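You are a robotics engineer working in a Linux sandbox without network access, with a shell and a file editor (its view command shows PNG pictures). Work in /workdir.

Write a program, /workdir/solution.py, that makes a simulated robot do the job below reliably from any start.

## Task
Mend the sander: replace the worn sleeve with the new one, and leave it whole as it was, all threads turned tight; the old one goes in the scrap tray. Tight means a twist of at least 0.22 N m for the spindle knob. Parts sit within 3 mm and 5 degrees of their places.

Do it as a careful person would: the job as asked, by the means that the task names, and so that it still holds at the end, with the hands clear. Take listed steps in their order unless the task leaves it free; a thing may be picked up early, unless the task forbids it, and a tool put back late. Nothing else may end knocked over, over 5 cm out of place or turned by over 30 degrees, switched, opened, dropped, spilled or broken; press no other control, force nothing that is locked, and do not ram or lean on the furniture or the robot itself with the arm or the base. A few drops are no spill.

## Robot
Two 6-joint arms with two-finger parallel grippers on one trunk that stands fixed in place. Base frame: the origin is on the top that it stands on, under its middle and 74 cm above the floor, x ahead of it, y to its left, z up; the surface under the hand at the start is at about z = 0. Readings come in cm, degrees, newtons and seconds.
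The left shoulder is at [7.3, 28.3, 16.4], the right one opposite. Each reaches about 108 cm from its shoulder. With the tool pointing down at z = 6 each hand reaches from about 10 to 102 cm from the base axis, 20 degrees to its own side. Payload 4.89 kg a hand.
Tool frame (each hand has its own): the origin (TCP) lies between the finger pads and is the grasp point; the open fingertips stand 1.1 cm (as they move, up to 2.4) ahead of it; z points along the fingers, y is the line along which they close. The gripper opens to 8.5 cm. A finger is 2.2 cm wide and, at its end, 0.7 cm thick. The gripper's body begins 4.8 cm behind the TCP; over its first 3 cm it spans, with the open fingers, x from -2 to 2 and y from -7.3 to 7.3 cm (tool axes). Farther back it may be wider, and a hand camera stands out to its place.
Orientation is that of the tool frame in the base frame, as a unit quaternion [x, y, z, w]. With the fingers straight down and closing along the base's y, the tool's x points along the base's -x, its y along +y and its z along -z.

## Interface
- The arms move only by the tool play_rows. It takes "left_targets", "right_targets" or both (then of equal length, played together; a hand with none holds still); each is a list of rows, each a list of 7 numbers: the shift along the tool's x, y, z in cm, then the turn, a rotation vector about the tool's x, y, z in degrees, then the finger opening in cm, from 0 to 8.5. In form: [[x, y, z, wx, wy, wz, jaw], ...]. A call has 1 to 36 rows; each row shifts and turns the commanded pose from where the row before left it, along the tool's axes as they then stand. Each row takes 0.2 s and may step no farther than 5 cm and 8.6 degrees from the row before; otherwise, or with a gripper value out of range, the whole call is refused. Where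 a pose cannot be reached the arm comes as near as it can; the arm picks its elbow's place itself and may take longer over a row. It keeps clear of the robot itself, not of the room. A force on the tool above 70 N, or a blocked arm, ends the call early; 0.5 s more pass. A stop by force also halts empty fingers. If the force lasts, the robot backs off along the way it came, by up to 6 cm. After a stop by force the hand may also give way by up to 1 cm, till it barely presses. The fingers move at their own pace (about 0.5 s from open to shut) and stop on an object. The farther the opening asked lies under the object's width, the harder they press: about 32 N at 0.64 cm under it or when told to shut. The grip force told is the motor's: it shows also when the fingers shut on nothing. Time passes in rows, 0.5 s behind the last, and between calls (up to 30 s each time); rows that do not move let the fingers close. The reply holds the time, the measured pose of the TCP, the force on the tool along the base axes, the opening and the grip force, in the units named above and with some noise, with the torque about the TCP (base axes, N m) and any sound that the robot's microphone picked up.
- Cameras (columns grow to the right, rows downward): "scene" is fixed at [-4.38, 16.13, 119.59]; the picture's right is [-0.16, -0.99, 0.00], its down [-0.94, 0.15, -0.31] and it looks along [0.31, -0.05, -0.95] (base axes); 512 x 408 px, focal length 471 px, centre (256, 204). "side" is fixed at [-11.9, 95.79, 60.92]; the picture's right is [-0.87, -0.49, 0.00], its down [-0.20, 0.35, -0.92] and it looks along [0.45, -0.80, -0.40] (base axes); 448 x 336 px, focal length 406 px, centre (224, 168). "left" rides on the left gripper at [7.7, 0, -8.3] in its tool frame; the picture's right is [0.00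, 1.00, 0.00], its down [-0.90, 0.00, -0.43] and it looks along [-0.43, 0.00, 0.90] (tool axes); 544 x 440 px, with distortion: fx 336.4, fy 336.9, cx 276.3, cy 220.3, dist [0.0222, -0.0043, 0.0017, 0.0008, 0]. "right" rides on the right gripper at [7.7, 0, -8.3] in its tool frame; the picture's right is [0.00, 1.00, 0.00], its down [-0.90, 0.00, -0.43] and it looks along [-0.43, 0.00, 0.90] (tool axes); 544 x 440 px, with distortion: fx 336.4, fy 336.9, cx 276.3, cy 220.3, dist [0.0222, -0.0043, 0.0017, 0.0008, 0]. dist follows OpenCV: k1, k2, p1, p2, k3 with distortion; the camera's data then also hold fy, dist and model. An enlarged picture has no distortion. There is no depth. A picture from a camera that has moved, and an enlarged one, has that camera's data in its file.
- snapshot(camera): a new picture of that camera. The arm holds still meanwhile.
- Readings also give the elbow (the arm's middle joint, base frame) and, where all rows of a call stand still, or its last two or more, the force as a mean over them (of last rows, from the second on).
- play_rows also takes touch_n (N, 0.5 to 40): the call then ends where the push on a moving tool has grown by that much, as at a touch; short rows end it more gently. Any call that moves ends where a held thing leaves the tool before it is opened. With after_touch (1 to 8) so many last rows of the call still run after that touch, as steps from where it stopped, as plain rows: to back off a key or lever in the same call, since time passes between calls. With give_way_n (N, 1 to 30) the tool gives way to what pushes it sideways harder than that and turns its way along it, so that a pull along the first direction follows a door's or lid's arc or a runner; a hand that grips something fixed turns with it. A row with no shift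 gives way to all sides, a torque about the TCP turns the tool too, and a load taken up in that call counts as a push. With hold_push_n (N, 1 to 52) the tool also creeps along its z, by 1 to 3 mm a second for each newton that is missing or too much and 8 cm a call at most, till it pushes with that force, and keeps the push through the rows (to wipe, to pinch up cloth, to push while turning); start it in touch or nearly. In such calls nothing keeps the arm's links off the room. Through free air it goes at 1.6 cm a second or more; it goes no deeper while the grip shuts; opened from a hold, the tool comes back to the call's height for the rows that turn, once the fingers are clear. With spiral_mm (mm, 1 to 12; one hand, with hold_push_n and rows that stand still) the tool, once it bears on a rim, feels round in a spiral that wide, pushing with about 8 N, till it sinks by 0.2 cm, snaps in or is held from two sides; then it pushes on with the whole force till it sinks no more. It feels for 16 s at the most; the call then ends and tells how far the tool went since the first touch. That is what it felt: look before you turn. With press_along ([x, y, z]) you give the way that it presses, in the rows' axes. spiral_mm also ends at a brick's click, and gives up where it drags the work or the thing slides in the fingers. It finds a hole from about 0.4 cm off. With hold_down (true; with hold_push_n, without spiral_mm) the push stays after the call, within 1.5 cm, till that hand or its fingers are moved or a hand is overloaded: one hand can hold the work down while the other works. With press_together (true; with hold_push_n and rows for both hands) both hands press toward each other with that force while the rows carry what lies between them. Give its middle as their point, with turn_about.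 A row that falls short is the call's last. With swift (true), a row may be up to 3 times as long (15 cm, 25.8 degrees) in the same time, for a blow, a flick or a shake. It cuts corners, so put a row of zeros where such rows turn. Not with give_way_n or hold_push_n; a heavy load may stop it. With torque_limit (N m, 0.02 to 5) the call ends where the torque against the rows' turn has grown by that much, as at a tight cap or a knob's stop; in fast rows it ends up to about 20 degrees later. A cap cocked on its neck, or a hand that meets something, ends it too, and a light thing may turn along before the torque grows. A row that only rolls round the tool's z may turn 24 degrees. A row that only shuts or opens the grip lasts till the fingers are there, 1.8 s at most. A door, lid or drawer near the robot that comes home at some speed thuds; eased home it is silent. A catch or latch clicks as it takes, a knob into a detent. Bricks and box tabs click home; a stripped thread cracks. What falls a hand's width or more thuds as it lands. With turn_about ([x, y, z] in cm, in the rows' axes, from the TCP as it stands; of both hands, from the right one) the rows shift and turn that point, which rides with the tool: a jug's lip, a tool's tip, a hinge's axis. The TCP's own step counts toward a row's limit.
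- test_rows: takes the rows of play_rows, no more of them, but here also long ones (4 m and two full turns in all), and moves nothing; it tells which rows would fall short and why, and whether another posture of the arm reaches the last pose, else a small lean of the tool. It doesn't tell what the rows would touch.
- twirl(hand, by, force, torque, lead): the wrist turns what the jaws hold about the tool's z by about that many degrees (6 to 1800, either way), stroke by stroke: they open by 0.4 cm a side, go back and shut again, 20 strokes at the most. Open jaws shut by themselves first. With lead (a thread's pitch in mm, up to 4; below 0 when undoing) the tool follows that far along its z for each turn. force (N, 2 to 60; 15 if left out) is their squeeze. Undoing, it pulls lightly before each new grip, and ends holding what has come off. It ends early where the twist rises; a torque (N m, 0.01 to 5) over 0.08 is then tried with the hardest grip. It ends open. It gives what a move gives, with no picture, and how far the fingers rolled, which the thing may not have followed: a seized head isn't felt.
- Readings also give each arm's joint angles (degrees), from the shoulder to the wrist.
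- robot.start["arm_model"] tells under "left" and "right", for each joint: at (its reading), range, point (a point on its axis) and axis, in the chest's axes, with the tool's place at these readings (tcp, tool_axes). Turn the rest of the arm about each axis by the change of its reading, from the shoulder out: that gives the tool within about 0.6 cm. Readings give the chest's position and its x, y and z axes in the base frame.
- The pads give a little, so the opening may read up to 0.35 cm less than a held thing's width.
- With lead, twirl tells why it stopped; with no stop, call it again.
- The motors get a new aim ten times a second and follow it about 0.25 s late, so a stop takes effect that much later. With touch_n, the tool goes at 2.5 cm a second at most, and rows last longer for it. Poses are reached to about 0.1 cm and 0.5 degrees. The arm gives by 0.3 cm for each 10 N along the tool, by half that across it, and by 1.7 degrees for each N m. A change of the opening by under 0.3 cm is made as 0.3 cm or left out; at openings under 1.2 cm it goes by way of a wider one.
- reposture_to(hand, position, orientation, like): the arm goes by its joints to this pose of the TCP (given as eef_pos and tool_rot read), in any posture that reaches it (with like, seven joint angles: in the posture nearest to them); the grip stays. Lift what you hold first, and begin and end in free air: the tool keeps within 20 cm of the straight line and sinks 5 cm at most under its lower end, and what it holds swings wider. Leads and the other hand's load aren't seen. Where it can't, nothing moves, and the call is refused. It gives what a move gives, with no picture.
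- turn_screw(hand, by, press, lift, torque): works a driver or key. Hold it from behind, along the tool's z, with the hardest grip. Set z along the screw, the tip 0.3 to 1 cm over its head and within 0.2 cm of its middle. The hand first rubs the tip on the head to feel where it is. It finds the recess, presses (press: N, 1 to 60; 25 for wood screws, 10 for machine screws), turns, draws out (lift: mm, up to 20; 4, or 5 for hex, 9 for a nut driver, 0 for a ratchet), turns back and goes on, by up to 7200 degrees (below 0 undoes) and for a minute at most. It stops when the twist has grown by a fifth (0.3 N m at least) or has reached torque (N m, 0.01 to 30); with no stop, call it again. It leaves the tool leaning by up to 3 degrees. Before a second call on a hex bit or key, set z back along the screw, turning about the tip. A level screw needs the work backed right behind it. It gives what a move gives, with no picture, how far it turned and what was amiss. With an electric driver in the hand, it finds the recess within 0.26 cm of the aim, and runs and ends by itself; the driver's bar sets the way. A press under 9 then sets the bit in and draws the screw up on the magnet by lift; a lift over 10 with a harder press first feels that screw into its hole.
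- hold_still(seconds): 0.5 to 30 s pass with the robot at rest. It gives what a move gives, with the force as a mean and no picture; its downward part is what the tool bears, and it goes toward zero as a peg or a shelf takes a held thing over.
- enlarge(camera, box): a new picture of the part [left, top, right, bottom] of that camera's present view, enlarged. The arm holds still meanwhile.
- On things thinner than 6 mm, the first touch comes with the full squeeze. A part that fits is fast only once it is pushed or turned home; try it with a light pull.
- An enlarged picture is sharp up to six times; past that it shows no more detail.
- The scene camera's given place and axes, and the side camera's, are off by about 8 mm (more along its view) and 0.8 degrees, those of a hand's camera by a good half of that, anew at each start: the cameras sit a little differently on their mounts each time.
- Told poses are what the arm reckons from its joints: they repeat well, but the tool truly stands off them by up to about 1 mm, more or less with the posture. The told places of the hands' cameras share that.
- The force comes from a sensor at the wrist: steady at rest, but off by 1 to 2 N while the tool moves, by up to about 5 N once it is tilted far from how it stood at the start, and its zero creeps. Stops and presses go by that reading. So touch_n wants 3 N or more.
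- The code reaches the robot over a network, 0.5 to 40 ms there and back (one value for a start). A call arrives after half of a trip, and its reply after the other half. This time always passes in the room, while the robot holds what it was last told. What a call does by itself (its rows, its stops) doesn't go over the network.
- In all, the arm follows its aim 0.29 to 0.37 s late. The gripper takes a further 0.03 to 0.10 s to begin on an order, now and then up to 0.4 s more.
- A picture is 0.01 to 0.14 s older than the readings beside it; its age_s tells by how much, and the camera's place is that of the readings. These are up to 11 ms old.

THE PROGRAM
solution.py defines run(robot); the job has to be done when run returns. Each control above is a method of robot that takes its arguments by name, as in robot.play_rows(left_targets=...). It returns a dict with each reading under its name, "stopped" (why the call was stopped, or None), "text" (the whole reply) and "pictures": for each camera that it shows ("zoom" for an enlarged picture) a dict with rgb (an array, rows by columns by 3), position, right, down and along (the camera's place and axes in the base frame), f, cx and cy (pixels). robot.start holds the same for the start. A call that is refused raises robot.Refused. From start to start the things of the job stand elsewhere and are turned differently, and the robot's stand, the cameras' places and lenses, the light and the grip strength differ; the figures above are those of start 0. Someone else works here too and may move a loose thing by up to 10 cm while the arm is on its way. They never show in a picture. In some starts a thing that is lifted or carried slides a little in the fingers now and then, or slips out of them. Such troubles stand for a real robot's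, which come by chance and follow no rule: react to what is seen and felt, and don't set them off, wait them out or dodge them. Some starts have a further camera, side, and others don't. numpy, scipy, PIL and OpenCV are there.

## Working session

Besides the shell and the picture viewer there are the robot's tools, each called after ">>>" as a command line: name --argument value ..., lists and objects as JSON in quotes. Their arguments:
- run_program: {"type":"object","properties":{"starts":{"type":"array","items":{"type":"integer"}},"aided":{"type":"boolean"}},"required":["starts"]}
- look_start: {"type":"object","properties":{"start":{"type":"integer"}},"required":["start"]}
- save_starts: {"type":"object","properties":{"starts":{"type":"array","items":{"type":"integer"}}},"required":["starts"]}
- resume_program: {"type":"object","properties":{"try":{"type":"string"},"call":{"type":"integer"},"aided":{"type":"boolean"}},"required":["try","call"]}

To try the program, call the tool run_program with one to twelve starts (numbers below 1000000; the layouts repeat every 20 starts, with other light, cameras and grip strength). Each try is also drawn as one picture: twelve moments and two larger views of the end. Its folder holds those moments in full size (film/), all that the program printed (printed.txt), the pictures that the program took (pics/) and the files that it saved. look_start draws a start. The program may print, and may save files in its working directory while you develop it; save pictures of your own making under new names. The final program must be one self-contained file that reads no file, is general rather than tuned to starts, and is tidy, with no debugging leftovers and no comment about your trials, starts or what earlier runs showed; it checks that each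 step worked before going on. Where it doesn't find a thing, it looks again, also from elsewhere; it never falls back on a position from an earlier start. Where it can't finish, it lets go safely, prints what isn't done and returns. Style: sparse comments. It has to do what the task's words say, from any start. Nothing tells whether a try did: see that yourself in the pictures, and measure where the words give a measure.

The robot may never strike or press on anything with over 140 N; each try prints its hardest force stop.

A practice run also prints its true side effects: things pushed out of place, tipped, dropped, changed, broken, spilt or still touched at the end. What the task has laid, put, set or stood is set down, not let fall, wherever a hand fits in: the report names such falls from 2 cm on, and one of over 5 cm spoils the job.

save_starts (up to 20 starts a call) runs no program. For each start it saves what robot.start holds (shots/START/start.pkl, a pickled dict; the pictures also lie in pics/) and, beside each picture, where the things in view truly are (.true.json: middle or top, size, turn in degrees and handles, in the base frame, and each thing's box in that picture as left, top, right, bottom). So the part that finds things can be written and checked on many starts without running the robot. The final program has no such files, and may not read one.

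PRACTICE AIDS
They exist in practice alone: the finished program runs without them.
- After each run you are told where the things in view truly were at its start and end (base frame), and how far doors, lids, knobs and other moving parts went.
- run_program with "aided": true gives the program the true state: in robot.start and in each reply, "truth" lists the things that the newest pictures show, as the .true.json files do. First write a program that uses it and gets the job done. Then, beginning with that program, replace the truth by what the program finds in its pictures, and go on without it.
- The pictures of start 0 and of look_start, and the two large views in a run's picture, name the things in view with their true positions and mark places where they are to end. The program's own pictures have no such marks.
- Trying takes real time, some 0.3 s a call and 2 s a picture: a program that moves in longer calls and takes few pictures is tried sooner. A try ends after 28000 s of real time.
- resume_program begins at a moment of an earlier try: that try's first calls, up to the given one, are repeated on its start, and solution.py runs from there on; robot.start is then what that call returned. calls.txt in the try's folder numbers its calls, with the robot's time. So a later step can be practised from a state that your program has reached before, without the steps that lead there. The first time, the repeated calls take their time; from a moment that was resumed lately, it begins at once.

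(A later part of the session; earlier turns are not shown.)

```bash
cd /workdir && ls -la . src dev && cat build.sh && cat src/10_head.py src/20_shapes.py
```

```text
.:
total 104
drwxr-xr-x  8 agent agent  4096 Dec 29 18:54 .
drwxr-xr-x 22 root  root   4096 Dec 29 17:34 ..
-rwxr-xr-x  1 agent agent   176 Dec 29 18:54 build.sh
drwxr-xr-x  2 agent agent  4096 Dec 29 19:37 dev
-rw-r--r--  1 agent agent   699 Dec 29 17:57 mont.py
drwxr-xr-x  2 agent agent  4096 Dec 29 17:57 pics
drwxr-xr-x 60 agent agent  4096 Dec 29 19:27 runs
drwxr-xr-x 22 agent agent  4096 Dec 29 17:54 shots
-rw-r--r--  1 agent agent 57986 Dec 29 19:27 solution.py
drwxr-xr-x  2 agent agent  4096 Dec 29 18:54 src
drwxr-xr-x  3 agent agent  4096 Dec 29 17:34 start0
-rw-r--r--  1 agent agent   475 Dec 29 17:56 tab.py

dev:
total 108
drwxr-xr-x 2 agent agent 4096 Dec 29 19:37 .
drwxr-xr-x 8 agent agent 4096 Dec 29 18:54 ..
-rw-r--r-- 1 agent agent 6566 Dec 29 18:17 a1.py
-rw-r--r-- 1 agent agent 6506 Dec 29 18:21 a2.py
-rw-r--r-- 1 agent agent 7094 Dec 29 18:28 a3.py
-rw-r--r-- 1 agent agent 4237 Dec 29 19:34 dbg.py
-rw-r--r-- 1 agent agent  924 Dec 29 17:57 e1.py
-rw-r--r-- 1 agent agent 1077 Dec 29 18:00 e2.py
-rw-r--r-- 1 agent agent  468 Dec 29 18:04 e3.py
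-rw-r--r-- 1 agent agent 1363 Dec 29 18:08 e4.py
-rw-r--r-- 1 agent agent 1031 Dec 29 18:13 e5.py
-rw-r--r-- 1 agent agent 1066 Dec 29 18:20 e6.py
-rw-r--r-- 1 agent agent 1616 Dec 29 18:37 e7.py
-rw-r--r-- 1 agent agent 2811 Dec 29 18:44 geo.py
-rw-r--r-- 1 agent agent 3838 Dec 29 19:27 hooks.py
-rw-r--r-- 1 agent agent  530 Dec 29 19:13 ins.py
-rw-r--r-- 1 agent agent  451 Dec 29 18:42 io_.py
-rw-r--r-- 1 agent agent 3001 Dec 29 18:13 lib0.py
-rw-r--r-- 1 agent agent 4436 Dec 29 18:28 lib1.py
-rwxr-xr-x 1 agent agent  206 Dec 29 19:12 sec.sh
-rw-r--r-- 1 agent agent 2078 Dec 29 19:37 t_edges.py
-rw-r--r-- 1 agent agent 1688 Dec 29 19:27 x_drop.py

src:
total 76
drwxr-xr-x 2 agent agent  4096 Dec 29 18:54 .
drwxr-xr-x 8 agent agent  4096 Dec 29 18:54 ..
-rw-r--r-- 1 agent agent  1339 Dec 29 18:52 10_head.py
-rw-r--r-- 1 agent agent  4591 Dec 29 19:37 20_shapes.py
-rw-r--r-- 1 agent agent 13367 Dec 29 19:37 30_vision.py
-rw-r--r-- 1 agent agent  6815 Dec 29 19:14 40_arm.py
-rw-r--r-- 1 agent agent  4221 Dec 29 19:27 45_bench.py
-rw-r--r-- 1 agent agent 24186 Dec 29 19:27 50_job.py
#!/bin/sh
# ./build.sh [extra dev files...]
cd /workdir; cat src/[0-9]*.py "$@" > solution.py; python3 -c "import ast;ast.parse(open('solution.py').read())"; wc -l solution.py
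"""Replace the sleeve of a spindle sander. Lengths are in cm, angles in degrees."""
import copy
import itertools

import cv2
import numpy as np
from scipy.spatial import ConvexHull
from scipy.spatial.transform import Rotation

UP = np.array([0., 0., 1.])


def rot(axis, angle):
    return Rotation.from_euler(axis, angle, degrees=True).as_matrix()


def turned(vector):
    return Rotation.from_rotvec(vector).as_matrix()


def wrap(angle):
    return (angle + 180) % 360 - 180


def norm(v):
    return np.linalg.norm(v, axis=-1)


def at(xy, z):
    return np.array([xy[0], xy[1], z], float)


def ramp(x, low, high):
    return np.clip((x - low) / (high - low), 0, 1)


class Pose:
    def __init__(self, p=(0, 0, 0), R=np.eye(3)):
        self.p, self.R = np.array(p, float), np.array(R, float)

    def __call__(self, points):
        return np.asarray(points, float) @ self.R.T + self.p

    def __matmul__(self, other):
        return Pose(self(other.p), self.R @ other.R)

    @property
    def inv(self):
        return Pose(-self.p @ self.R, self.R.T)

    @property
    def yaw(self):
        return np.degrees(np.arctan2(-self.R[0, 1], self.R[1, 1]))

    @property
    def tilt(self):
        return np.degrees(np.arccos(np.clip(self.R[2, 2], -1, 1)))

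    def moved(self, shift):
        return Pose(self.p + shift, self.R)


# ---------------------------------------------------------------- shapes

def block(xs, ys, zs):
    return np.array(list(itertools.product(xs, ys, zs)), float)


def circle(r, z, x=0., y=0., n=36):
    a = np.linspace(0, 2 * np.pi, n, endpoint=False)
    return np.c_[x + r * np.cos(a), y + r * np.sin(a), np.full(n, z)]


def cylinder(r, low, high):
    return np.r_[circle(r, low), circle(r, high)]


def rectangle(xs, ys, z):
    return block(xs, ys, [z])[[0, 2, 3, 1]]


class Solid:
    """A convex piece of a part."""

    def __init__(self, points):
        self.points = points
        self.faces = np.unique(ConvexHull(points).equations.round(6), axis=0)

    def crossed(self, points, eye, behind):
        """Which sight lines pass through the piece, before the points or (behind) anywhere."""
        gap = points @ self.faces[:, :3].T + self.faces[:, 3] + .02
        rate = (eye - points) @ self.faces[:, :3].T
        t = -gap / np.where(np.abs(rate) < 1e-9, 1e-9, rate)
        enter = np.where(rate < 0, t, -9 if behind else 0).max(1)
        return np.where(rate >= 0, t, 1).min(1) > np.maximum(enter, -9 if behind else 0)


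class Mark:
    """A closed edge on a face, across which the tone rises inward (sign 1) or outward (-1)."""

    def __init__(self, points, tone='any', sign=1):
        self.points, self.tone, self.sign = points, tone, sign


class Shape:
    """solids show an outline in the tone, hiders only hide; blob less holes is where the tone shows."""

    def __init__(self, tone='any', solids=(), hiders=(), marks=(), blob=None, holes=()):
        self.tone, self.marks, self.holes = tone, marks, holes
        self.solids = [Solid(points) for points in solids]
        self.hiders = self.solids + [Solid(points) for points in hiders]
        self.blob = solids if blob is None else blob
        self.points = np.concatenate([*solids, *hiders, *self.blob])
        self.middle = (self.points.min(0) + self.points.max(0)) / 2

    def raised(self, z):
        solids, hiders = ([solid.points + z * UP for solid in group] for group in (self.solids, self.hiders))
        marks = [Mark(mark.points + z * UP, mark.tone, mark.sign) for mark in self.marks]
        return Shape(self.tone, solids, hiders[len(solids):], marks)


# The sander's frame: origin on the bench under the spindle, x toward the guard's pins.
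TABLE_TOP, SLEEVE_SEAT, WASHER_SEAT, KNOB_SEAT, SPINDLE_TIP = 11.2, 11.4, 19., 20.4, 22.3
TABLE_X, TABLE_Y = (-9.95, 11.42), (-11.95, 11.95)
TABLE = Shape('grey', marks=[Mark(rectangle(TABLE_X, TABLE_Y, 11.1), 'grey', 1)],
              blob=[block(TABLE_X, TABLE_Y, [10.2, 11.1])])
RING = Shape('red', hiders=[cylinder(2.4, TABLE_TOP, 19.4), cylinder(1.8, 19.4, 22.8)],
             marks=[Mark(circle(4, 11.22), 'red', 1)], blob=[circle(4.4, TABLE_TOP)])
GUARD_Y = (-3.585, 3.585)
GUARD = Shape('orange', [block((4, 7.8), GUARD_Y, (0, .8)), block((4, 4.37), GUARD_Y, (0, 12.9)),
                         block((.42, 4.37), (3.3, 3.585), (0, 12.9)), block((.42, 4.37), (-3.585, -3.3), (0, 12.9)),
                         block((-2.38, 4.37), GUARD_Y, (12.85, 13.15)), block((.15, 4.3), (-.88, .88), (13.15, 15.57))],
              marks=[Mark(circle(.457, .8, 6.25, y)) for y in (-2.2, 2.2)])
KNOB_INSERT = [Mark(circle(.661, 2.45), 'brass'), Mark(circle(.412, 2.45), 'light', -1)]
KNOB_TOP = Shape(hiders=[cylinder(1.6, 1.3, 2.35), cylinder(1, 0, 1.3)], marks=KNOB_INSERT)
LOBES = np.array([[r * np.sin(a), r * np.cos(a), z] for r, z in ((1.5, 1.3), (1.66, 1.45), (1.66, 2.15), (1.5, 2.33))
                  for a in np.radians(np.add.outer(range(0, 360, 60), (-7, 7))).flat])
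KNOB = Shape(solids=[LOBES, cylinder(1.02, 0, 1.3)], marks=[*KNOB_INSERT, Mark(circle(.42, 0), 'light', -1)])
SLEEVE_RIM = [Mark(circle(2.14, 7.6), 'light'), Mark(circle(1.935, 7.6), 'light', -1)]
NEW_SLEEVE = Shape('red', [cylinder(2.14, 0, 7.3)], [cylinder(2.2, 7.3, 7.58)], SLEEVE_RIM,
                   blob=[cylinder(2.14, 0, 7.6)], holes=[circle(2.14, 7.6), circle(2.14, 0)[::-1]])
WORN_SLEEVE = Shape(solids=[cylinder(2.14, 0, 7.6)], marks=[Mark(circle(1.935, z), 'light', -1) for z in (0, 7.6)])
WASHER = Shape(hiders=[cylinder(1.17, .3, 1.4), cylinder(2.29, 0, .33)],
               marks=[*(Mark(circle(r, z)) for r, z in ((2.31, 0), (2.31, .35), (1.19, .35), (1.208, 1.4))),
                      *(Mark(circle(.456, z), 'light', -1) for z in (0, 1.4))])
TRAY_RIM = rectangle((-5.5, 5.5), (-7.55, 7.55), 2.85)
TRAY = Shape('grey', hiders=[block((-5.4, 5.4), (-7.4, 7.4), (0, .4))], marks=[Mark(TRAY_RIM, 'grey', 1)],
             blob=[TRAY_RIM])
```

```bash
cd /workdir && cat src/30_vision.py
```

```text
# ---------------------------------------------------------------- vision

BENCH_CHROMA = np.array([.22, .27])


def chroma(rgb):
    log = np.log(cv2.GaussianBlur(rgb, (0, 0), .7) + 4)
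    return log[..., 0] - log[..., 1], log[..., 1] - log[..., 2]


def colour_cast(rgb):
    """The camera's cast, from the brown of the bench."""
    x, y = chroma(rgb.astype(np.float32))
    brown = (x > .12) & (x < .6) & (y > .15) & (y < .6) & (y - x < .11) & (x - y < .15)
    if brown.mean() < .05:
        return np.zeros(2)
    return np.array([np.median(x[brown]), np.median(y[brown])]) - BENCH_CHROMA


def finger_blocks(opening):
    half, tip = opening / 2, 2.45 - 1.25 * (opening / 8.5) ** 2.4
    pad = block([-1.2, 1.2], [half - .08, half + .85], [tip, tip - 4.1])
    link = np.r_[block([-1, 1], [half + .3, half + 1.5], [tip - .6]),
                 block([-1.5, 1.5], [half + .2, half + 2.3], [tip - 4.1]),
                 block([-2.1, 2.1], [half * .8, 6.5], [-6])]
    return [b * [1, side, 1] for b in (pad, link) for side in (1, -1)]


def told_pose(picture):
    axes = np.c_[picture['right'], picture['down'], picture['along']]
    return Pose(picture['position'], Rotation.from_matrix(axes).as_matrix())


class View:
    """A hand camera's picture, with the camera's true mount and cast allowed for."""

    def __init__(self, picture, camera, tool, opening):
        self.camera, self.tool, self.mount = camera, tool, None
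        self.told = told_pose(picture)
        self.f = float(picture['f'])
        self.centre = np.array([picture['cx'], picture['cy']]) - .5
        rgb = picture['rgb']
        if picture.get('dist') is not None:
            given, plain = (np.array([[self.f, 0, self.centre[0]], [0, fy, self.centre[1]], [0, 0, 1]])
                            for fy in (picture['fy'], self.f))
            maps = cv2.initUndistortRectifyMap(given, np.array(picture['dist'], float), None, plain,
                                               rgb.shape[1::-1], cv2.CV_32FC1)
            rgb = cv2.remap(rgb, *maps, cv2.INTER_CUBIC, borderMode=cv2.BORDER_REPLICATE)
        self.rgb = rgb.astype(np.float32)
        self.size = np.array(rgb.shape[1::-1])
        x, y = chroma(self.rgb)
        x, y = x - float(camera.cast[0]), y - float(camera.cast[1])
        light = np.log(self.rgb.mean(2) + 8)
        grey = ramp(x + y, .27, .12)
        # Glare pales the guard, so the brighter a spot is, the less colour it needs to count as orange.
        vivid = ramp(x + y + .23 * np.log(self.rgb[..., 0] + 4), 1.73, 1.89)
        self.tones = {
            'light': light,
            'grey': grey,
            'any': np.log(self.rgb + 12),
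            'orange': vivid * ramp(x, .12, .2) * ramp(x - y, .34, .2),
            'red': ramp(x - y, .1, .4) * ramp(x + y, .1, .3),
            'brass': light + .7 * ramp(y - x, .1, .5),
            'bench': (1 - grey) * (1 - vivid) * ramp(np.abs(y - x - .03), .18, .11),
        }
        self.clear = np.ones(light.shape, np.uint8)
        for points in finger_blocks(opening):
            self.paint(self.clear, tool(points), 0)

    @property
    def eye(self):
        if self.mount is not self.camera.mount:
            self.mount, self.placed = self.camera.mount, self.told @ self.camera.mount
        return self.placed

    def project(self, points):
        q = self.eye.inv(points)
        return self.f * q[..., :2] / np.maximum(q[..., 2:], .5) + self.centre

    def on_level(self, pixel, z):
        ray = self.eye.R @ np.r_[(pixel - self.centre) / self.f, 1]
        return self.eye.p + ray * (z - self.eye.p[2]) / min(ray[2], -.05)

    def paint(self, image, points, value):
        hull = cv2.convexHull(np.clip(self.project(points) * 8, -1e5, 1e5).round().astype(np.int32))
        cv2.fillConvexPoly(image, hull, value, shift=3)

    def without(self, points):
        """The same view, blind where these points' hull lies."""
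        view = copy.copy(self)
        view.clear = self.clear.copy()
        view.paint(view.clear, points, 0)
        return view

    def sees(self, pixels, margin=2):
        inside = ((pixels >= margin) & (pixels < self.size - 1 - margin)).all(-1)
        u, v = np.moveaxis(np.clip(pixels, 0, self.size - 1).round().astype(int), -1, 0)
        return inside & (self.clear[v, u] > 0)

    def sample(self, image, pixels):
        return cv2.remap(image, pixels.astype(np.float32), None, cv2.INTER_LINEAR,
                         borderMode=cv2.BORDER_REPLICATE)


class Camera:
    def __init__(self, rgb):
        self.mount, self.cast = Pose(), colour_cast(rgb)


def along_loop(view, pose, loop):
    """Points a few pixels apart on a closed convex edge, with their outward normals in the picture."""
    pixels = view.project(pose(loop))
    sides = np.roll(pixels, -1, 0) - pixels
    lengths = np.minimum(norm(sides), 900) + 1e-6
    ends = np.cumsum(lengths)
    s = (np.arange(max(12, int(ends[-1] / 4))) + .5)
    s *= ends[-1] / len(s)
    i = np.searchsorted(ends, s)
    points = loop[i] + (np.roll(loop, -1, 0) - loop)[i] * (1 - (ends[i] - s) / lengths[i])[:, None]
    normals = sides[i] @ [[0, -1], [1, 0]] / (norm(sides[i])[:, None] + 1e-9)
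    return points, normals * np.sign(np.sum(pixels[:, 0] * sides[:, 1] - pixels[:, 1] * sides[:, 0]))


def expected_edges(view, shape, pose):
    eye = pose.inv(view.eye.p)
    edges = []
    for solid in shape.solids:
        hull = cv2.convexHull(view.project(pose(solid.points)).astype(np.float32), returnPoints=False)
        edges.append((solid.points[hull[:, 0]], shape.tone, 1, True))
    for mark in shape.marks:
        if abs(eye[2] - mark.points[0, 2]) > .3 * norm(eye - mark.points[0]):
            edges.append((mark.points, mark.tone, mark.sign, False))
    for loop, tone, sign, outline in edges:
        if len(loop) < 3:
            continue
        points, normals = along_loop(view, pose, loop)
        keep = view.sees(view.project(pose(points)))
        for solid in shape.hiders:
            keep &= ~solid.crossed(points, eye, outline)
        if keep.any():
            yield pose(points[keep]), normals[keep], tone, sign


def find_edges(view, points, normals, tone, sign, reach):
    """For each point, how far along its normal the edge lies (pixels), and how clear it is."""
    steps = np.arange(-reach - 3, reach + 3.1, .5)
    pixels = view.project(points)[:, None] + steps[:, None] * normals[:, None]
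    level = view.sample(view.tones[tone], pixels)
    step = (level[:, :-8] + level[:, 2:-6] - level[:, 6:-2] - level[:, 8:]) / 2
    step = (norm(step) / 2 if step.ndim == 3 else step * sign) * view.sees(pixels[:, 4:-4], 0)
    rows = np.arange(len(points))
    score = step
    if reach <= 3:
        colour = view.sample(view.rgb, pixels)
        score = norm(colour[:, 3:-5] - colour[:, 5:-3]) * (step > .25 * step.max(1, keepdims=True))
    best = 2 + np.argmax((score * np.exp(-.5 * (steps[4:-4] / reach) ** 2))[:, 2:-2], 1)
    a, b, c = (score[rows, best + k] for k in (-1, 0, 1))
    shift = np.clip((c - a) / np.maximum(2 * (2 * b - a - c), 1e-6), -.5, .5)
    strength = np.max([step[rows, best + k] for k in (-2, 0, 2)], 0)
    return steps[best + 4] + .5 * shift, ramp(strength, .04, .25)


def fit(views, shapes, pose, slack, reaches=(12, 8, 5, 3, 2, 2), axes=np.eye(3), mount_slack=(0,) * 6):
    """Move the shapes till their edges lie on those in the views; also the camera, given mount_slack.

    slack: the likely error of the pose along and about the axes. Gives the pose and the share of edges met.
    """
    spread = np.r_[slack, mount_slack] * np.tile(np.repeat([1, np.pi / 180], 3), 2)
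    x, support = np.zeros(12), 0.
    camera = views[0].camera
    for reach in reaches:
        found = []
        for view, shape in itertools.product(views, shapes):
            eye = view.eye
            for points, normals, tone, sign in expected_edges(view, shape, pose):
                off, weight = find_edges(view, points, normals, tone, sign, reach)
                q = eye.inv(points)
                g = np.c_[normals, -np.sum(normals * q[:, :2], 1) / q[:, 2]] * view.f / q[:, 2:]
                world = g @ eye.R.T
                found.append(np.c_[world @ axes, np.cross(points - pose.p, world) @ axes,
                                   -g, -np.cross(q, g), off, weight])
        found = np.concatenate(found) if found else np.zeros((0, 14))
        if len(found) < 10:
            return pose, 0.
        J, off, weight = found[:, :12] * spread, found[:, 12], found[:, 13]
        d = np.zeros(12)
        for scale in np.geomspace(reach, max(.4, reach / 8), 6):
            w = weight / (1 + ((off - J @ d) / scale) ** 2) ** 2 / (9 * scale ** 2)
            d = np.linalg.solve(J.T * w @ J + np.eye(12), J.T @ (w * off) - x)
        support = np.mean(weight * (np.abs(off - J @ d) < 1.2))
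        x, d = x + d, d * spread
        pose = Pose(pose.p + axes @ d[:3], turned(axes @ d[3:6]) @ pose.R)
        camera.mount = camera.mount @ Pose(d[6:9], turned(d[9:]))
    return pose, support


def resting(shape, R, xy, level):
    """The pose in which the shape, turned by R, has its middle over xy and rests on that level."""
    return Pose(at(xy - (R @ shape.middle)[:2], level - (shape.points @ R[2]).min()), R)


def drawn(view, shape, pose):
    image = np.zeros_like(view.clear)
    for points in shape.blob:
        view.paint(image, pose(points), 1)
    for loop in shape.holes:
        a, b, c = pose(loop[:3])
        if np.cross(b - a, c - b) @ (view.eye.p - a) > 0:
            view.paint(image, pose(loop), 0)
    return image


def centroid(image):
    m = cv2.moments(image, True)
    return np.array([m['m10'], m['m01']]) / max(m['m00'], 1), m['m00']


def match_blob(view, shape, blob, R, level):
    """Lay the resting shape over a patch of its tone; gives the overlap and the pose."""
    centre, area = centroid(blob)
    height = resting(shape, R, np.zeros(2), level)(shape.middle)[2]
    aim = centre
    for _ in range(3):
        pose = resting(shape, R, view.on_level(aim, height)[:2], level)
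        whole = drawn(view, shape, pose)
        image = whole & view.clear
        middle, size = centroid(image)
        if not .25 * area < size < 4 * area:
            return 0, pose
        aim = aim + centre - middle
    shared = cv2.countNonZero(image & blob)
    return shared / (area + size - shared) * min(1, 1.5 * size / cv2.countNonZero(whole)), pose


def by_colour(view, shape, turns, level):
    """Poses at which the shape may rest on that level, with their overlap; a few for each patch of its tone."""
    mask = (view.tones[shape.tone] > .5).astype(np.uint8) & view.clear
    mask = cv2.morphologyEx(mask, cv2.MORPH_CLOSE, np.ones((3, 3), np.uint8))
    mask = cv2.morphologyEx(mask, cv2.MORPH_OPEN, cv2.getStructuringElement(cv2.MORPH_ELLIPSE, (5, 5)))
    count, labels, stats, centres = cv2.connectedComponentsWithStats(mask)
    found = []
    for k in range(1, count):
        span = norm(np.ptp(shape.points, axis=0)) * view.f / view.eye.inv(view.on_level(centres[k], level + 2))[2]
        if not max(50, .03 * span ** 2) < stats[k, cv2.CC_STAT_AREA] < 2 * span ** 2:
            continue
        blob = (labels == k).astype(np.uint8)
        matches = sorted((match_blob(view, shape, blob, R, level) for R in turns), key=lambda m: -m[0])
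        found += [m for m in matches[:4] if m[0] > max(.35, matches[0][0] - .12)]
    return found


def edge_field(view, blur):
    """The picture's edges as vectors at twice their normal's angle, each edge of about the same weight."""
    level = cv2.GaussianBlur(view.tones['any'], (0, 0), 1)
    gx, gy = (cv2.Sobel(level, -1, *way, scale=1 / 8) for way in ((1, 0), (0, 1)))
    field = np.dstack([(gx * gx - gy * gy).mean(2), (2 * gx * gy).mean(2)])
    size = norm(field)
    field *= (ramp(np.sqrt(size), .012, .05) * view.clear / (size + 1e-9))[..., None]
    return cv2.GaussianBlur(field, (0, 0), blur)


def by_edges(view, shape, turns, level):
    """Poses at which the shape, resting on that level, would explain edges in the picture, with a score."""
    centre = view.on_level(view.centre * [1, .7], level)
    scale = view.f / view.eye.inv(centre)[2]
    field = edge_field(view, .15 * scale)
    steps = np.arange(-44, 44, .4)
    shifts = block(steps, steps, [0])
    pixels = view.project(centre + shifts + shape.middle[2] * UP)
    busy = cv2.blur(norm(field), (int(5 * scale),) * 2)
    near = (view.sample(busy, pixels.reshape(len(steps), -1, 2)).ravel() > .1) & view.sees(pixels)
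    shifts = shifts[near & (norm(centre + shifts - view.eye.p) < 1.6 * (view.eye.p[2] - level))][:30000]
    plain = copy.copy(view)
    plain.clear = np.ones_like(view.clear)
    found = []
    for R in turns if len(shifts) else ():
        pose = resting(shape, R, centre[:2], level)
        points, normals = (np.concatenate(group) for group in list(zip(*expected_edges(plain, shape, pose)))[:2])
        some = slice(None, None, 1 + len(points) // 40)
        u, v = normals[some].T
        met = view.sample(field, view.project(points[some] + shifts[:, None]))
        score = (met[..., 0] @ (u * u - v * v) + met[..., 1] @ (2 * u * v)) / len(u)
        for _ in range(3):
            best = shifts[score.argmax()]
            found.append((score.max(), pose.moved(best)))
            score[norm(shifts - best) < 2] = -1
    return found
```

```bash
cd /workdir && cat src/40_arm.py src/45_bench.py
```

```text
# ---------------------------------------------------------------- arms

WIDE_OPEN = 8.5
MAX_TWIST = 166


class Setback(Exception):
    """A step went wrong and may be tried again."""


class Dropped(Setback):
    pass


class Failed(Exception):
    """The job can't be finished."""


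def tool_pose(p, yaw, pitch=0):
    """Fingers down at pitch 0; a positive pitch lifts the camera's side."""
    return Pose(p, rot('z', yaw) @ rot('y', pitch) @ np.diag([-1., 1., -1.]))


class Arm:
    def __init__(self, robot, hand, readings):
        self.robot, self.hand, self.readings = robot, hand, readings
        model = robot.start['arm_model'][hand]
        self.base = np.array(model['point'][0][:2], float)
        plane = rot('z', model['at'][0] * model['axis'][0][2])
        self.wrist_offset = (np.array(model['tcp'][:2]) - self.base) @ plane[:2, 1]
        self.camera = Camera(robot.start['pictures'][hand]['rgb'])
        self.jaw = WIDE_OPEN
        self.held = self.grip = None
        self.sander = None

    def read(self, name):
        return np.array(self.readings[f'{self.hand}_{name}'], float)

    @property
    def pose(self):
        return Pose(self.read('eef_pos'), Rotation.from_quat(self.read('tool_rot')).as_matrix())

    def heading(self, p):
        d = p[:2] - self.base
        return np.degrees(np.arctan2(d[1], d[0]) - np.arcsin(np.clip(self.wrist_offset / norm(d), -1, 1)))

    def twist(self, pose):
        """How far the last joint stands from the middle of its range."""
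        return wrap(pose.yaw - self.heading(pose.p))

    def turn(self, start, goal):
        return self.heading(goal.p) + self.twist(goal) - self.heading(start.p) - self.twist(start)

    def play(self, rows, **limits):
        """Gives why the move stopped early, or None."""
        for i in range(0, len(rows), 36):
            batch = [[float(v) for v in row] for row in rows[i:i + 36]]
            self.readings.update(self.robot.play_rows(**{f'{self.hand}_targets': batch}, **limits))
            stopped = self.readings['stopped']
            if stopped and 'left the tool' in stopped:
                raise Dropped('it slipped out of the fingers')
            if stopped:
                return stopped
        return None

    def rows(self, start, goal, step, angle=8):
        turn, shift = self.turn(start, goal), goal.p - start.p
        lean = Rotation.from_matrix((rot('z', turn) @ start.R).T @ goal.R).as_rotvec()
        n = int(max(1, np.ceil(norm(shift) / step), np.ceil(np.hypot(turn, np.degrees(norm(lean))) / angle)))
        Rs = [rot('z', turn * i / n) @ start.R @ turned(lean * i / n) for i in range(n + 1)]
        return [[*(shift @ a / n), *Rotation.from_matrix(a.T @ b).as_rotvec(degrees=True), self.jaw]
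                for a, b in zip(Rs, Rs[1:])]

    def can(self, *poses):
        if any(abs(self.twist(pose)) > MAX_TWIST + 4 for pose in poses):
            return False
        rows = [[float(v) for v in row] for a, b in zip((self.pose, *poses), poses)
                for row in self.rows(a, b, 30, 45)]
        try:
            return 'fall short' not in self.robot.test_rows(**{f'{self.hand}_targets': rows})['text']
        except self.robot.Refused:
            return False

    def error(self, goal):
        pose = self.pose
        return norm(pose.p - goal.p) + 8 * Rotation.from_matrix(pose.R.T @ goal.R).magnitude()

    def go(self, goal, step=4., fine=False):
        if self.held:
            step = min(step, 3.)
        for k in range(4):
            if self.error(goal) < (.1 if fine else .7 if k else .3):
                return
            stopped = self.play(self.rows(self.pose, goal, step))
            if stopped:
                raise Setback(f'the {self.hand} arm was stopped: {stopped}')
        if self.error(goal) > .7:
            raise Setback(f'the {self.hand} arm fell short')

    def feel(self, shift, force, step=.4):
        """Move in a straight line till something resists twice at one place; tells whether it did."""
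        goal, way = self.pose.p + shift, shift / norm(shift)
        for touches in range(6):
            before = self.pose.p
            left = (goal - before) @ way
            n = int(np.ceil(left / step))
            if left < .05 or not self.play([[*(way @ self.pose.R * left / n), 0, 0, 0, self.jaw]] * n, touch_n=force):
                return False
            if touches and (self.pose.p - before) @ way < .1:
                break
        return True

    def roll(self, angle, rise=0., pace=23.5, **limits):
        n = int(np.ceil(abs(angle) / pace))
        return self.play([[0, 0, -rise / n, 0, 0, -angle / n, self.jaw]] * n, **limits)

    def set_jaw(self, opening):
        if opening != self.jaw:
            self.jaw = opening
            self.play([[0, 0, 0, 0, 0, 0, opening]])

    def let_go(self, opening):
        self.held = self.grip = None
        self.set_jaw(opening)

    def look(self, zoom_on=None):
        """A picture from the hand, enlarged about a point if one is given."""
        if zoom_on is None:
            picture = self.robot.snapshot(camera=self.hand)['pictures'][self.hand]
        else:
            start = self.robot.start
            first = start['pictures'][self.hand]
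            then = Pose(start[f'{self.hand}_eef_pos'], Rotation.from_quat(start[f'{self.hand}_tool_rot']).as_matrix())
            q = (self.pose @ then.inv @ told_pose(first) @ self.camera.mount).inv(zoom_on)
            half = np.array([100, 81])
            middle = np.clip(first['f'] * q[:2] / q[2] + [first['cx'], first['cy']],
                             half, first['rgb'].shape[1::-1] - half).round()
            box = [int(v) for v in (*(middle - half), *(middle + half))]
            picture = self.robot.enlarge(camera=self.hand, box=box)['pictures']['zoom']
        return View(picture, self.camera, self.pose, self.read('opening'))

    def discs(self, pose, opening):
        """The hand, the wrist and the load at that pose as level discs: x, y, lowest z, radius."""
        half = opening / 2
        hand = np.array([[0, half + .4, 2.3, 1.2], [0, -half - .4, 2.3, 1.2], [0, half + 1.4, -1, 1.5],
                         [0, -half - 1.4, -1, 1.5], [0, 5.2, -3.5, 2.2], [0, -5.2, -3.5, 2.2],
                         [0, 0, -4.8, 4], [7.7, 0, -5.5, 3.5], [0, 0, -18, 5.5]])
        wrist = np.array([[-10, 0, 0], [-10, -self.wrist_offset, 0]]) @ rot('z', self.heading(pose.p)).T
        discs = [np.c_[pose(hand[:, :3]), hand[:, 3]], np.c_[wrist + pose([0, 0, -24]) - 5.5 * UP, [6, 6]]]
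        if self.held:
            points = (pose @ self.grip)(self.held.shape.points)
            middle = (points.min(0) + points.max(0))[:2] / 2
            discs.append([[*middle, points[:, 2].min(), norm(points[:, :2] - middle).max()]])
        return np.concatenate(discs)


# ---------------------------------------------------------------- parts and bench

class Part:
    """grasp: the TCP's height in the part; width: between the pads; entry: how far above its seat it is free."""

    def __init__(self, name, shape, seat, entry, grasp, width, jaws, rests, is_round=True, small=False):
        self.name, self.shape, self.seat, self.entry = name, shape, seat, entry
        self.grasp, self.width, (self.opened, self.shut) = np.array(grasp, float), width, jaws
        self.is_round, self.small = is_round, small
        self.turns = [rot('z', yaw) @ rot(*rest) for rest in rests
                      for yaw in ([0] if is_round and rest[1] % 180 == 0 else range(0, 360, 15))]
        self.pose, self.seated = None, True

    def middle(self, pose=None):
        return (pose or self.pose)(self.shape.middle)


class Bench:
    """What stands on the bench, in cells of 1 cm."""

    CORNER, CELLS, TALL = np.array([-10, -90]), (110, 180), 28.

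    def __init__(self, parts):
        self.parts, self.sander, self.tray = parts, None, None
        self.xy = np.stack(np.meshgrid(*map(np.arange, self.CELLS), indexing='ij'), -1) + self.CORNER
        self.free = np.zeros(self.CELLS, bool)
        self.explained = np.zeros(self.CELLS, bool)

    def note(self, view):
        share = np.zeros(self.CELLS)
        for shift in itertools.product((-.33, 0, .33), repeat=2):
            points = np.dstack([self.xy + shift, np.full(self.CELLS, .35)])
            pixels = view.project(points)
            steep = norm(points - view.eye.p) < 1.6 * view.eye.p[2]
            share += (view.sample(view.tones['bench'], pixels) > .5) & view.sees(pixels) & steep
        self.free |= share > 7

    def under(self, points, margin):
        hull = ConvexHull(points[:, :2]).equations
        return (self.xy @ hull[:, :2].T + hull[:, 2]).max(-1) < margin

    def explain(self, points):
        self.explained |= self.under(points, 2.5)

    def things(self):
        if self.sander:
            yield self.sander(TABLE.blob[0] + .2 * UP)
            yield self.sander(cylinder(1.9, 0, SPINDLE_TIP))
            yield self.sander(block((5.8, 6.7), (-2.7, 2.7), [13]))
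        if self.tray:
            yield self.tray(TRAY_RIM)

    def heights(self, skip=()):
        """Unknown things count as tall, unless they are as thin as a cable."""
        heights = np.where(self.free, 0, 1.5)
        unknown = ~self.free & ~self.explained
        if self.sander:
            unknown &= ~self.under(self.sander(TABLE.blob[0]), 4.5)
        if self.tray:
            unknown &= ~self.under(self.tray(TRAY_RIM), 3)
        heights[cv2.morphologyEx(unknown.astype(np.uint8), cv2.MORPH_OPEN, np.ones((5, 5), np.uint8)) > 0] = self.TALL
        standing = [part.pose(part.shape.points) for part in self.parts if part.pose and part not in skip]
        for points in [*self.things(), *standing]:
            heights = np.maximum(heights, self.under(points, .5) * points[:, 2].max())
        return heights

    def gaps(self, heights, discs):
        """Level distances from each disc to the things round it, and how high those stand above the disc."""
        near = (heights > 0) & (norm(self.xy - discs[0, :2]) < 34)
        return norm(self.xy[near] - discs[:, None, :2]) - discs[:, 3:], heights[near] - discs[:, 2:3]

    def crowding(self, heights, discs):
        gap, above = self.gaps(heights, discs)
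        return np.sum(np.where(above > -.3, np.maximum(3 - gap, 0), 0).max(1, initial=0) ** 2)

    def lift_needed(self, heights, discs):
        gap, above = self.gaps(heights, discs)
        return max(np.where(gap < 1.5, above, -99).max(initial=-99), -discs[:, 2].min()) + 1.5

    def level(self, p):
        if self.sander:
            x, y, _ = self.sander.inv(p)
            if TABLE_X[0] < x < TABLE_X[1] and TABLE_Y[0] < y < TABLE_Y[1]:
                return TABLE_TOP
        return .4 if self.in_tray(p) else 0.

    def in_tray(self, p):
        return self.tray is not None and bool((np.abs(self.tray.inv(p)[:2]) < TRAY_RIM[2, :2] - 1).all())

    def near_free(self, p, radius):
        return self.free[norm(self.xy - p[:2]) < radius].mean() if norm(self.xy - p[:2]).min() < 1 else 0.
```

```bash
cd /workdir && wc src/50_job.py && sed -n 1,330p src/50_job.py
```

```text
  526  2584 24186 src/50_job.py


# ---------------------------------------------------------------- the job

PITCH = .125
TIGHT = .36
NUDGES = [(0, 0), (0, 0), (.13, 0), (-.13, 0), (0, .13), (0, -.13), (.2, .2), (-.2, -.2), (.2, -.2), (-.2, .2)]
ALL_YAWS = range(-180, 180, 15)


class Job:
    def __init__(self, robot):
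        readings = dict(robot.start)
        self.arms = [Arm(robot, hand, readings) for hand in ('right', 'left')]
        self.active = None
        upright, lying = ('y', 0), ('y', 90)
        self.guard = Part('guard', GUARD, TABLE_TOP, 2.3, (2.2, 0, 15.8), 1.75, (4.5, 0),
                          [upright, ('y', 103), ('y', -78), ('x', 90), ('x', -90)], is_round=False)
        self.knob = Part('knob', KNOB, KNOB_SEAT, 2.3, (0, 0, 3.2), 3.3, (5, 0), [upright], small=True)
        self.washer = Part('washer', WASHER, WASHER_SEAT, 3.7, (0, 0, 2.9), 2.3, (4.2, 0), [upright], small=True)
        self.worn, self.new = (Part(name, shape, SLEEVE_SEAT, 8, (0, 0, 7.8), 4.15, (6.3, 4), [upright, lying])
                               for name, shape in (('worn sleeve', WORN_SLEEVE), ('new sleeve', NEW_SLEEVE)))
        self.new.seated = False
        self.parts = [self.guard, self.knob, self.washer, self.worn, self.new]
        self.bench = Bench(self.parts)

    # ---- moving about

    def route(self, arm, goal):
        """Up, across and down, no higher than what stands between asks for."""
        start = arm.pose
        heights = self.bench.heights(skip=[arm.held])
        turn, z = arm.turn(start, goal), max(start.p[2], goal.p[2])
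        lift = 0
        for t in np.linspace(0, 1, 15):
            for R in (rot('z', turn * t) @ start.R, rot('z', turn * (t - 1)) @ goal.R):
                between = Pose(at(start.p + t * (goal.p - start.p), z), R)
                lift = max(lift, self.bench.lift_needed(heights, arm.discs(between, arm.jaw or 3)))
        return [Pose(at(start.p, z + lift), start.R), Pose(at(goal.p, z + lift), goal.R), goal]

    def travel(self, arm, goal):
        up, across, _ = self.route(arm, goal)
        for extra in (0, 8, 16):
            if arm.can(up.moved(extra * UP), across.moved(extra * UP), goal):
                for pose in (up.moved(extra * UP), across.moved(extra * UP), goal):
                    arm.go(pose)
                return True
        return False

    def reach(self, arm, goal):
        if not self.travel(arm, goal):
            raise Setback(f'the {arm.hand} arm has no way there')

    def park(self, arm):
        place = at(arm.base * [1, 1.05] + [32, 0], 48)
        if norm(arm.pose.p - place) > 3:
            self.reach(arm, tool_pose(place, arm.heading(place) + np.clip(arm.twist(arm.pose), -90, 90)))

    def use(self, arm):
        """Make this the working arm: the other one stands aside."""
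        if self.active is not arm:
            self.park(next(other for other in self.arms if other is not arm))
            self.active = arm
        if self.bench.sander and not arm.sander:
            self.study_sander(arm)

    def roomiest(self, arm, poses, part, most=np.inf):
        """Of these poses of the tool, a reachable one with room round the hand and little to turn."""
        heights = self.bench.heights(skip=[part])
        now = arm.twist(arm.pose)
        ranked = []
        for pose in poses:
            crowding = self.bench.crowding(heights, arm.discs(pose, part.opened)[:11])
            if abs(arm.twist(pose)) < MAX_TWIST - 8 and crowding < most:
                ranked.append((crowding + abs(arm.twist(pose) - now) / 400 + abs(arm.twist(pose)) / 600, pose))
        for _, pose in sorted(ranked, key=lambda entry: entry[0])[:8]:
            if arm.can(*self.route(arm, pose)):
                return pose
        return None

    # ---- looking for things

    def glance(self, arm):
        view = arm.look()
        if arm.held:
            return view.without((arm.pose @ arm.grip)(arm.held.shape.points))
        if arm.sander:
            self.bench.note(view)
        return view

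    def views_of(self, arm, point, height):
        for twist in (0, 90, -90):
            yaw = arm.heading(point) + wrap(np.clip(arm.twist(arm.pose), -70, 70) + twist)
            back = rot('z', yaw)[:, 0] * (.3 * (height + 8.3) - 7.7)
            if self.travel(arm, tool_pose(point + height * UP - back, yaw)):
                yield self.glance(arm)

    def lookouts(self, arm):
        side = np.sign(arm.base[1])
        for x, y, yaw in ((30, 2, 0), (34, 28, 0), (34, 26, -140), (48, 12, -90), (46, 40, 90), (50, 0, -170)):
            if self.travel(arm, tool_pose([x, side * y, 48], side * yaw)):
                yield self.glance(arm)

    def recognise(self, view, shape, turns, overlap_wanted, skip=None):
        """The pose of a loose thing of this shape in the view, or None."""
        bench, best, best_score = self.bench, None, 0
        for part in self.parts:
            if part.pose and part is not skip:
                view = view.without(part.pose(part.shape.points))
        for level in (0, TABLE_TOP):
            shown = view.without(bench.sander(RING.points if level else TABLE.points * [1.04, 1.04, 1]))
            for overlap, pose in sightings(shown, shape, turns, level):
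                middle = pose(shape.middle)
                if overlap < overlap_wanted or abs(bench.level(middle) - level) > 1:
                    continue
                if not level and not bench.in_tray(middle) and bench.near_free(middle, 14) < .25:
                    continue
                pose, support = fit([shown], [shape], pose, (1, 1, .15, 1.5, 1.5, 10))
                if support > .6 and overlap * support ** 2 > best_score:
                    best, best_score = pose, overlap * support ** 2
        return best

    def searching(self, near):
        """Views about a point, then of the whole bench, from either arm."""
        arms = sorted(self.arms, key=lambda arm: arm is not self.active)
        for arm in arms:
            self.use(arm)
            if arm.held:
                yield self.glance(arm)
            if near is not None:
                yield from self.views_of(arm, at(near, self.bench.level(near) + 4), 34)
            yield from self.lookouts(arm)
            if arm.held:
                return

    def search(self, part, near, views=()):
        part.pose = None
        for view in itertools.chain(views, self.searching(near)):
            pose = self.recognise(view, part.shape, part.turns, .35 if part.small else .6)
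            if pose:
                part.pose, part.seated = pose, False
                self.bench.explain(pose(part.shape.points))
                return
        raise Failed(f'the {part.name} is nowhere to be seen')

    def find_tray(self, views=()):
        near = self.bench.tray.p if self.bench.tray else None
        for view in itertools.chain(views, self.searching(near)):
            pose = self.recognise(view, TRAY, [rot('z', yaw) for yaw in range(0, 180, 15)], .82)
            if pose:
                self.bench.tray = pose
                self.bench.explain(pose(TRAY_RIM))
                return
        raise Failed('the scrap tray is nowhere to be seen')

    def find_sander(self):
        for arm in self.arms:
            self.use(arm)
            for view in self.lookouts(arm):
                for overlap, pose in sightings(view, GUARD, self.guard.turns[:24], TABLE_TOP):
                    pose, support = fit([view], [GUARD], pose, (1, 1, .5, 1, 1, 10))
                    if overlap > .75 and support > .6:
                        self.set_sander(Pose(at(pose.p, 0), rot('z', pose.yaw)))
                        return [view, *self.study_sander(arm)]
        raise Failed('the sander is nowhere to be seen')

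    def set_sander(self, pose):
        self.bench.sander = pose
        for part in self.parts:
            if part.seated:
                part.pose = pose.moved(part.seat * UP)

    def study_sander(self, arm):
        """Look from all round; that fixes both the spindle's place and the camera's true mount."""
        top = next((part for part in self.parts if part.seated), None)
        shapes = [TABLE] + ([] if top is self.guard else [RING])
        if top and top is not self.washer:
            shapes.append(top.shape.raised(top.seat))
        sander, views, close = arm.sander or self.bench.sander, [], []
        way = -1 if arm.twist(arm.pose) > 0 else 1
        for height in (36 if top is self.guard else 29, 42):
            for twist, extra in ((-150, 0), (-50, 4), (50, 0), (150, 4)):
                place = at(sander([2 if top is self.guard else 0, 0, 0]), height + extra)
                if self.travel(arm, tool_pose(place, arm.heading(place) + way * twist)):
                    views.append(self.glance(arm))
                    if top is self.knob:
                        close.append(arm.look(zoom_on=sander([0, 0, 21])))
            way = -way
            if len(views) < 3:
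                continue
            loose = dict(slack=(1, 1, 0, 0, 0, 2), mount_slack=(.5, .5, .7, .6, .6, .6))
            pose, support = fit(views, shapes, sander, reaches=(24, 16, 12, 8, 5, 3), **loose)
            pose, support = fit(views + close, shapes, pose, reaches=(5, 3, 2, 2), **loose)
            if support > .55:
                arm.sander = pose
                self.set_sander(pose)
                for view in views:
                    self.bench.note(view)
                return views
        raise Failed('the sander could not be measured')

    def confirm(self, arm, part, close=False):
        """Measure the part again where it should be; tells whether it is there."""
        view = arm.look(part.middle() if close and part.small else None)
        pose, support = fit([view], [part.shape], part.pose, (.5, .5, .1, 1, 1, 4))
        if support > .5:
            part.pose = pose
        return support > .5

    def spindle_hidden(self, view, part, pose):
        """The view without what shows of the spindle above a part that sits on it."""
        top, sander = pose(part.shape.points)[:, 2].max(), self.bench.sander
        if top < SPINDLE_TIP and norm((pose.p - sander.p)[:2]) < 1:
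            return view.without(sander(cylinder(.6, top, SPINDLE_TIP)))
        return view

    def inspect(self, arm):
        """Measure how the held part sits in the fingers; gives its pose."""
        part, tool = arm.held, arm.pose
        if arm.read('opening') < part.width - .5 or arm.read('grasp_force') < 1:
            raise Dropped('the fingers are empty')
        best, best_support = tool @ arm.grip, .27
        expected = best
        view = self.spindle_hidden(arm.look(part.middle(expected) if part.small else None), part, expected)
        for slide in np.array([0, 1, -1, 2, -2, 3, 4, 5, 6, -3]) * (.2 if part.small else .4):
            pose, support = fit([view], [part.shape], expected.moved(-slide * UP),
                                (.3, .1, .5, 1, 3, 2), axes=tool.R)
            if support > best_support + .08:
                best, best_support = pose, support
            if support > .62:
                break
        arm.grip, part.pose = tool.inv @ best, best
        return best

    # ---- taking and putting

    def grasps(self, part, pose):
        yaws = ALL_YAWS if part.is_round else [pose.yaw + 180]
        return [tool_pose(pose(part.grasp), yaw) for yaw in yaws]

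    def close_on(self, arm, part):
        arm.set_jaw(part.shut)
        if abs(arm.read('opening') - part.width) > .45 or arm.read('grasp_force') < 2:
            arm.set_jaw(part.opened)
            return False
        arm.held, arm.grip = part, arm.pose.inv @ part.pose
        self.inspect(arm)
        return True

    def take(self, arm, part, tool):
        """Close the hand on the part at this pose of the tool; tells whether it was still there."""
        grasp = part.pose.inv(tool.p)
        arm.set_jaw(part.opened)
        self.reach(arm, tool.moved(5 * UP))
        if not part.seated:
            yaw = part.pose.yaw
            if not self.confirm(arm, part):
                return False
            tool = Pose(part.pose(grasp), rot('z', 0 if part.is_round else part.pose.yaw - yaw) @ tool.R)
        arm.go(tool.moved(4.5 * UP), fine=True)
        if not arm.feel(-4.4 * UP, 6, step=.5):
            arm.go(tool, fine=True)
            if (part.seated or self.confirm(arm, part, close=True)) and norm(part.pose(grasp) - tool.p) < .5:
                if self.close_on(arm, part):
                    return True
        arm.go(arm.pose.moved(5 * UP))
        return False

    def pick(self, part, arms):
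        for _ in range(5):
            for arm in arms:
                self.use(arm)
                if part.seated:
                    self.set_sander(arm.sander)
                if part.pose.tilt > 20:
                    raise Failed(f'the {part.name} has fallen over')
                if part is self.knob and part.seated:
                    place = part.pose(part.grasp)
                    tool = tool_pose(place, arm.heading(place) - MAX_TWIST)
                else:
                    tool = self.roomiest(arm, self.grasps(part, part.pose), part)
                if tool:
                    break
            else:
                raise Failed(f'the {part.name} is out of reach')
            if self.take(arm, part, tool):
                self.draw_off(arm) if part.seated else arm.go(arm.pose.moved(2 * UP), step=1)
                self.inspect(arm)
                return arm
            if not part.seated:
                self.search(part, part.middle())
        raise Failed(f'the {part.name} could not be gripped')

    def draw_off(self, arm):
        part = arm.held
        if part is self.knob:
            self.unscrew(arm)
        elif arm.feel(2.5 * UP, 12, step=.5):
            raise Setback('it is stuck')
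        if part is self.worn and self.drum_came_along(arm):
            raise Setback('the drum came up with it')
        self.inspect(arm)
        clear = arm.sander.moved((part.seat + part.entry + 1) * UP)
        arm.go(arm.pose.moved((clear.p[2] - part.pose.p[2]) * UP), step=1.5)
        part.seated = False
        if part is self.guard:
            arm.go(arm.pose.moved(10 * arm.sander.R[:, 0]))

    def drum_came_along(self, arm):
        """The spindle's end shows inside the half-drawn sleeve, unless the drum hides it."""
        arm.go(arm.pose.moved((SLEEVE_SEAT + 4.8 - self.inspect(arm).p[2]) * UP), step=1.5)
        view = arm.look(zoom_on=arm.sander(SPINDLE_TIP * UP))
        end, around = (view.sample(view.tones['light'], view.project(arm.sander(circle(r, SPINDLE_TIP)))[None])
                       for r in (.2, .8))
        return np.percentile(end, 75) - np.median(around) < .5

    def free_place(self, arm):
        """A pose on the bench for the held part, near the sander and with room all round."""
        part, bench = arm.held, self.bench
        room = cv2.distanceTransform((bench.heights(skip=[part]) == 0).astype(np.uint8), cv2.DIST_L2, 5)
        radius = norm(part.shape.points[:, :2] - part.shape.middle[:2]).max()
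        from_base = norm(bench.xy - arm.base)
        cost = norm(bench.xy - bench.sander.p[:2]) - np.minimum(room - radius, 6) + .3 * np.maximum(from_base - 45, 0)
        for other in self.parts:
            if other is not part and other.pose and not other.seated:
                cost += 2 * np.maximum(15 - norm(bench.xy - other.middle()[:2]), 0)
        cost[(room < radius + 1.5) | (from_base < 29) | (from_base > 65) | (bench.xy[..., 0] < 15) | (norm(bench.xy) < 24)] = np.inf
        for most in (1.5, 6):
            left = cost.copy()
            for _ in range(30):
```

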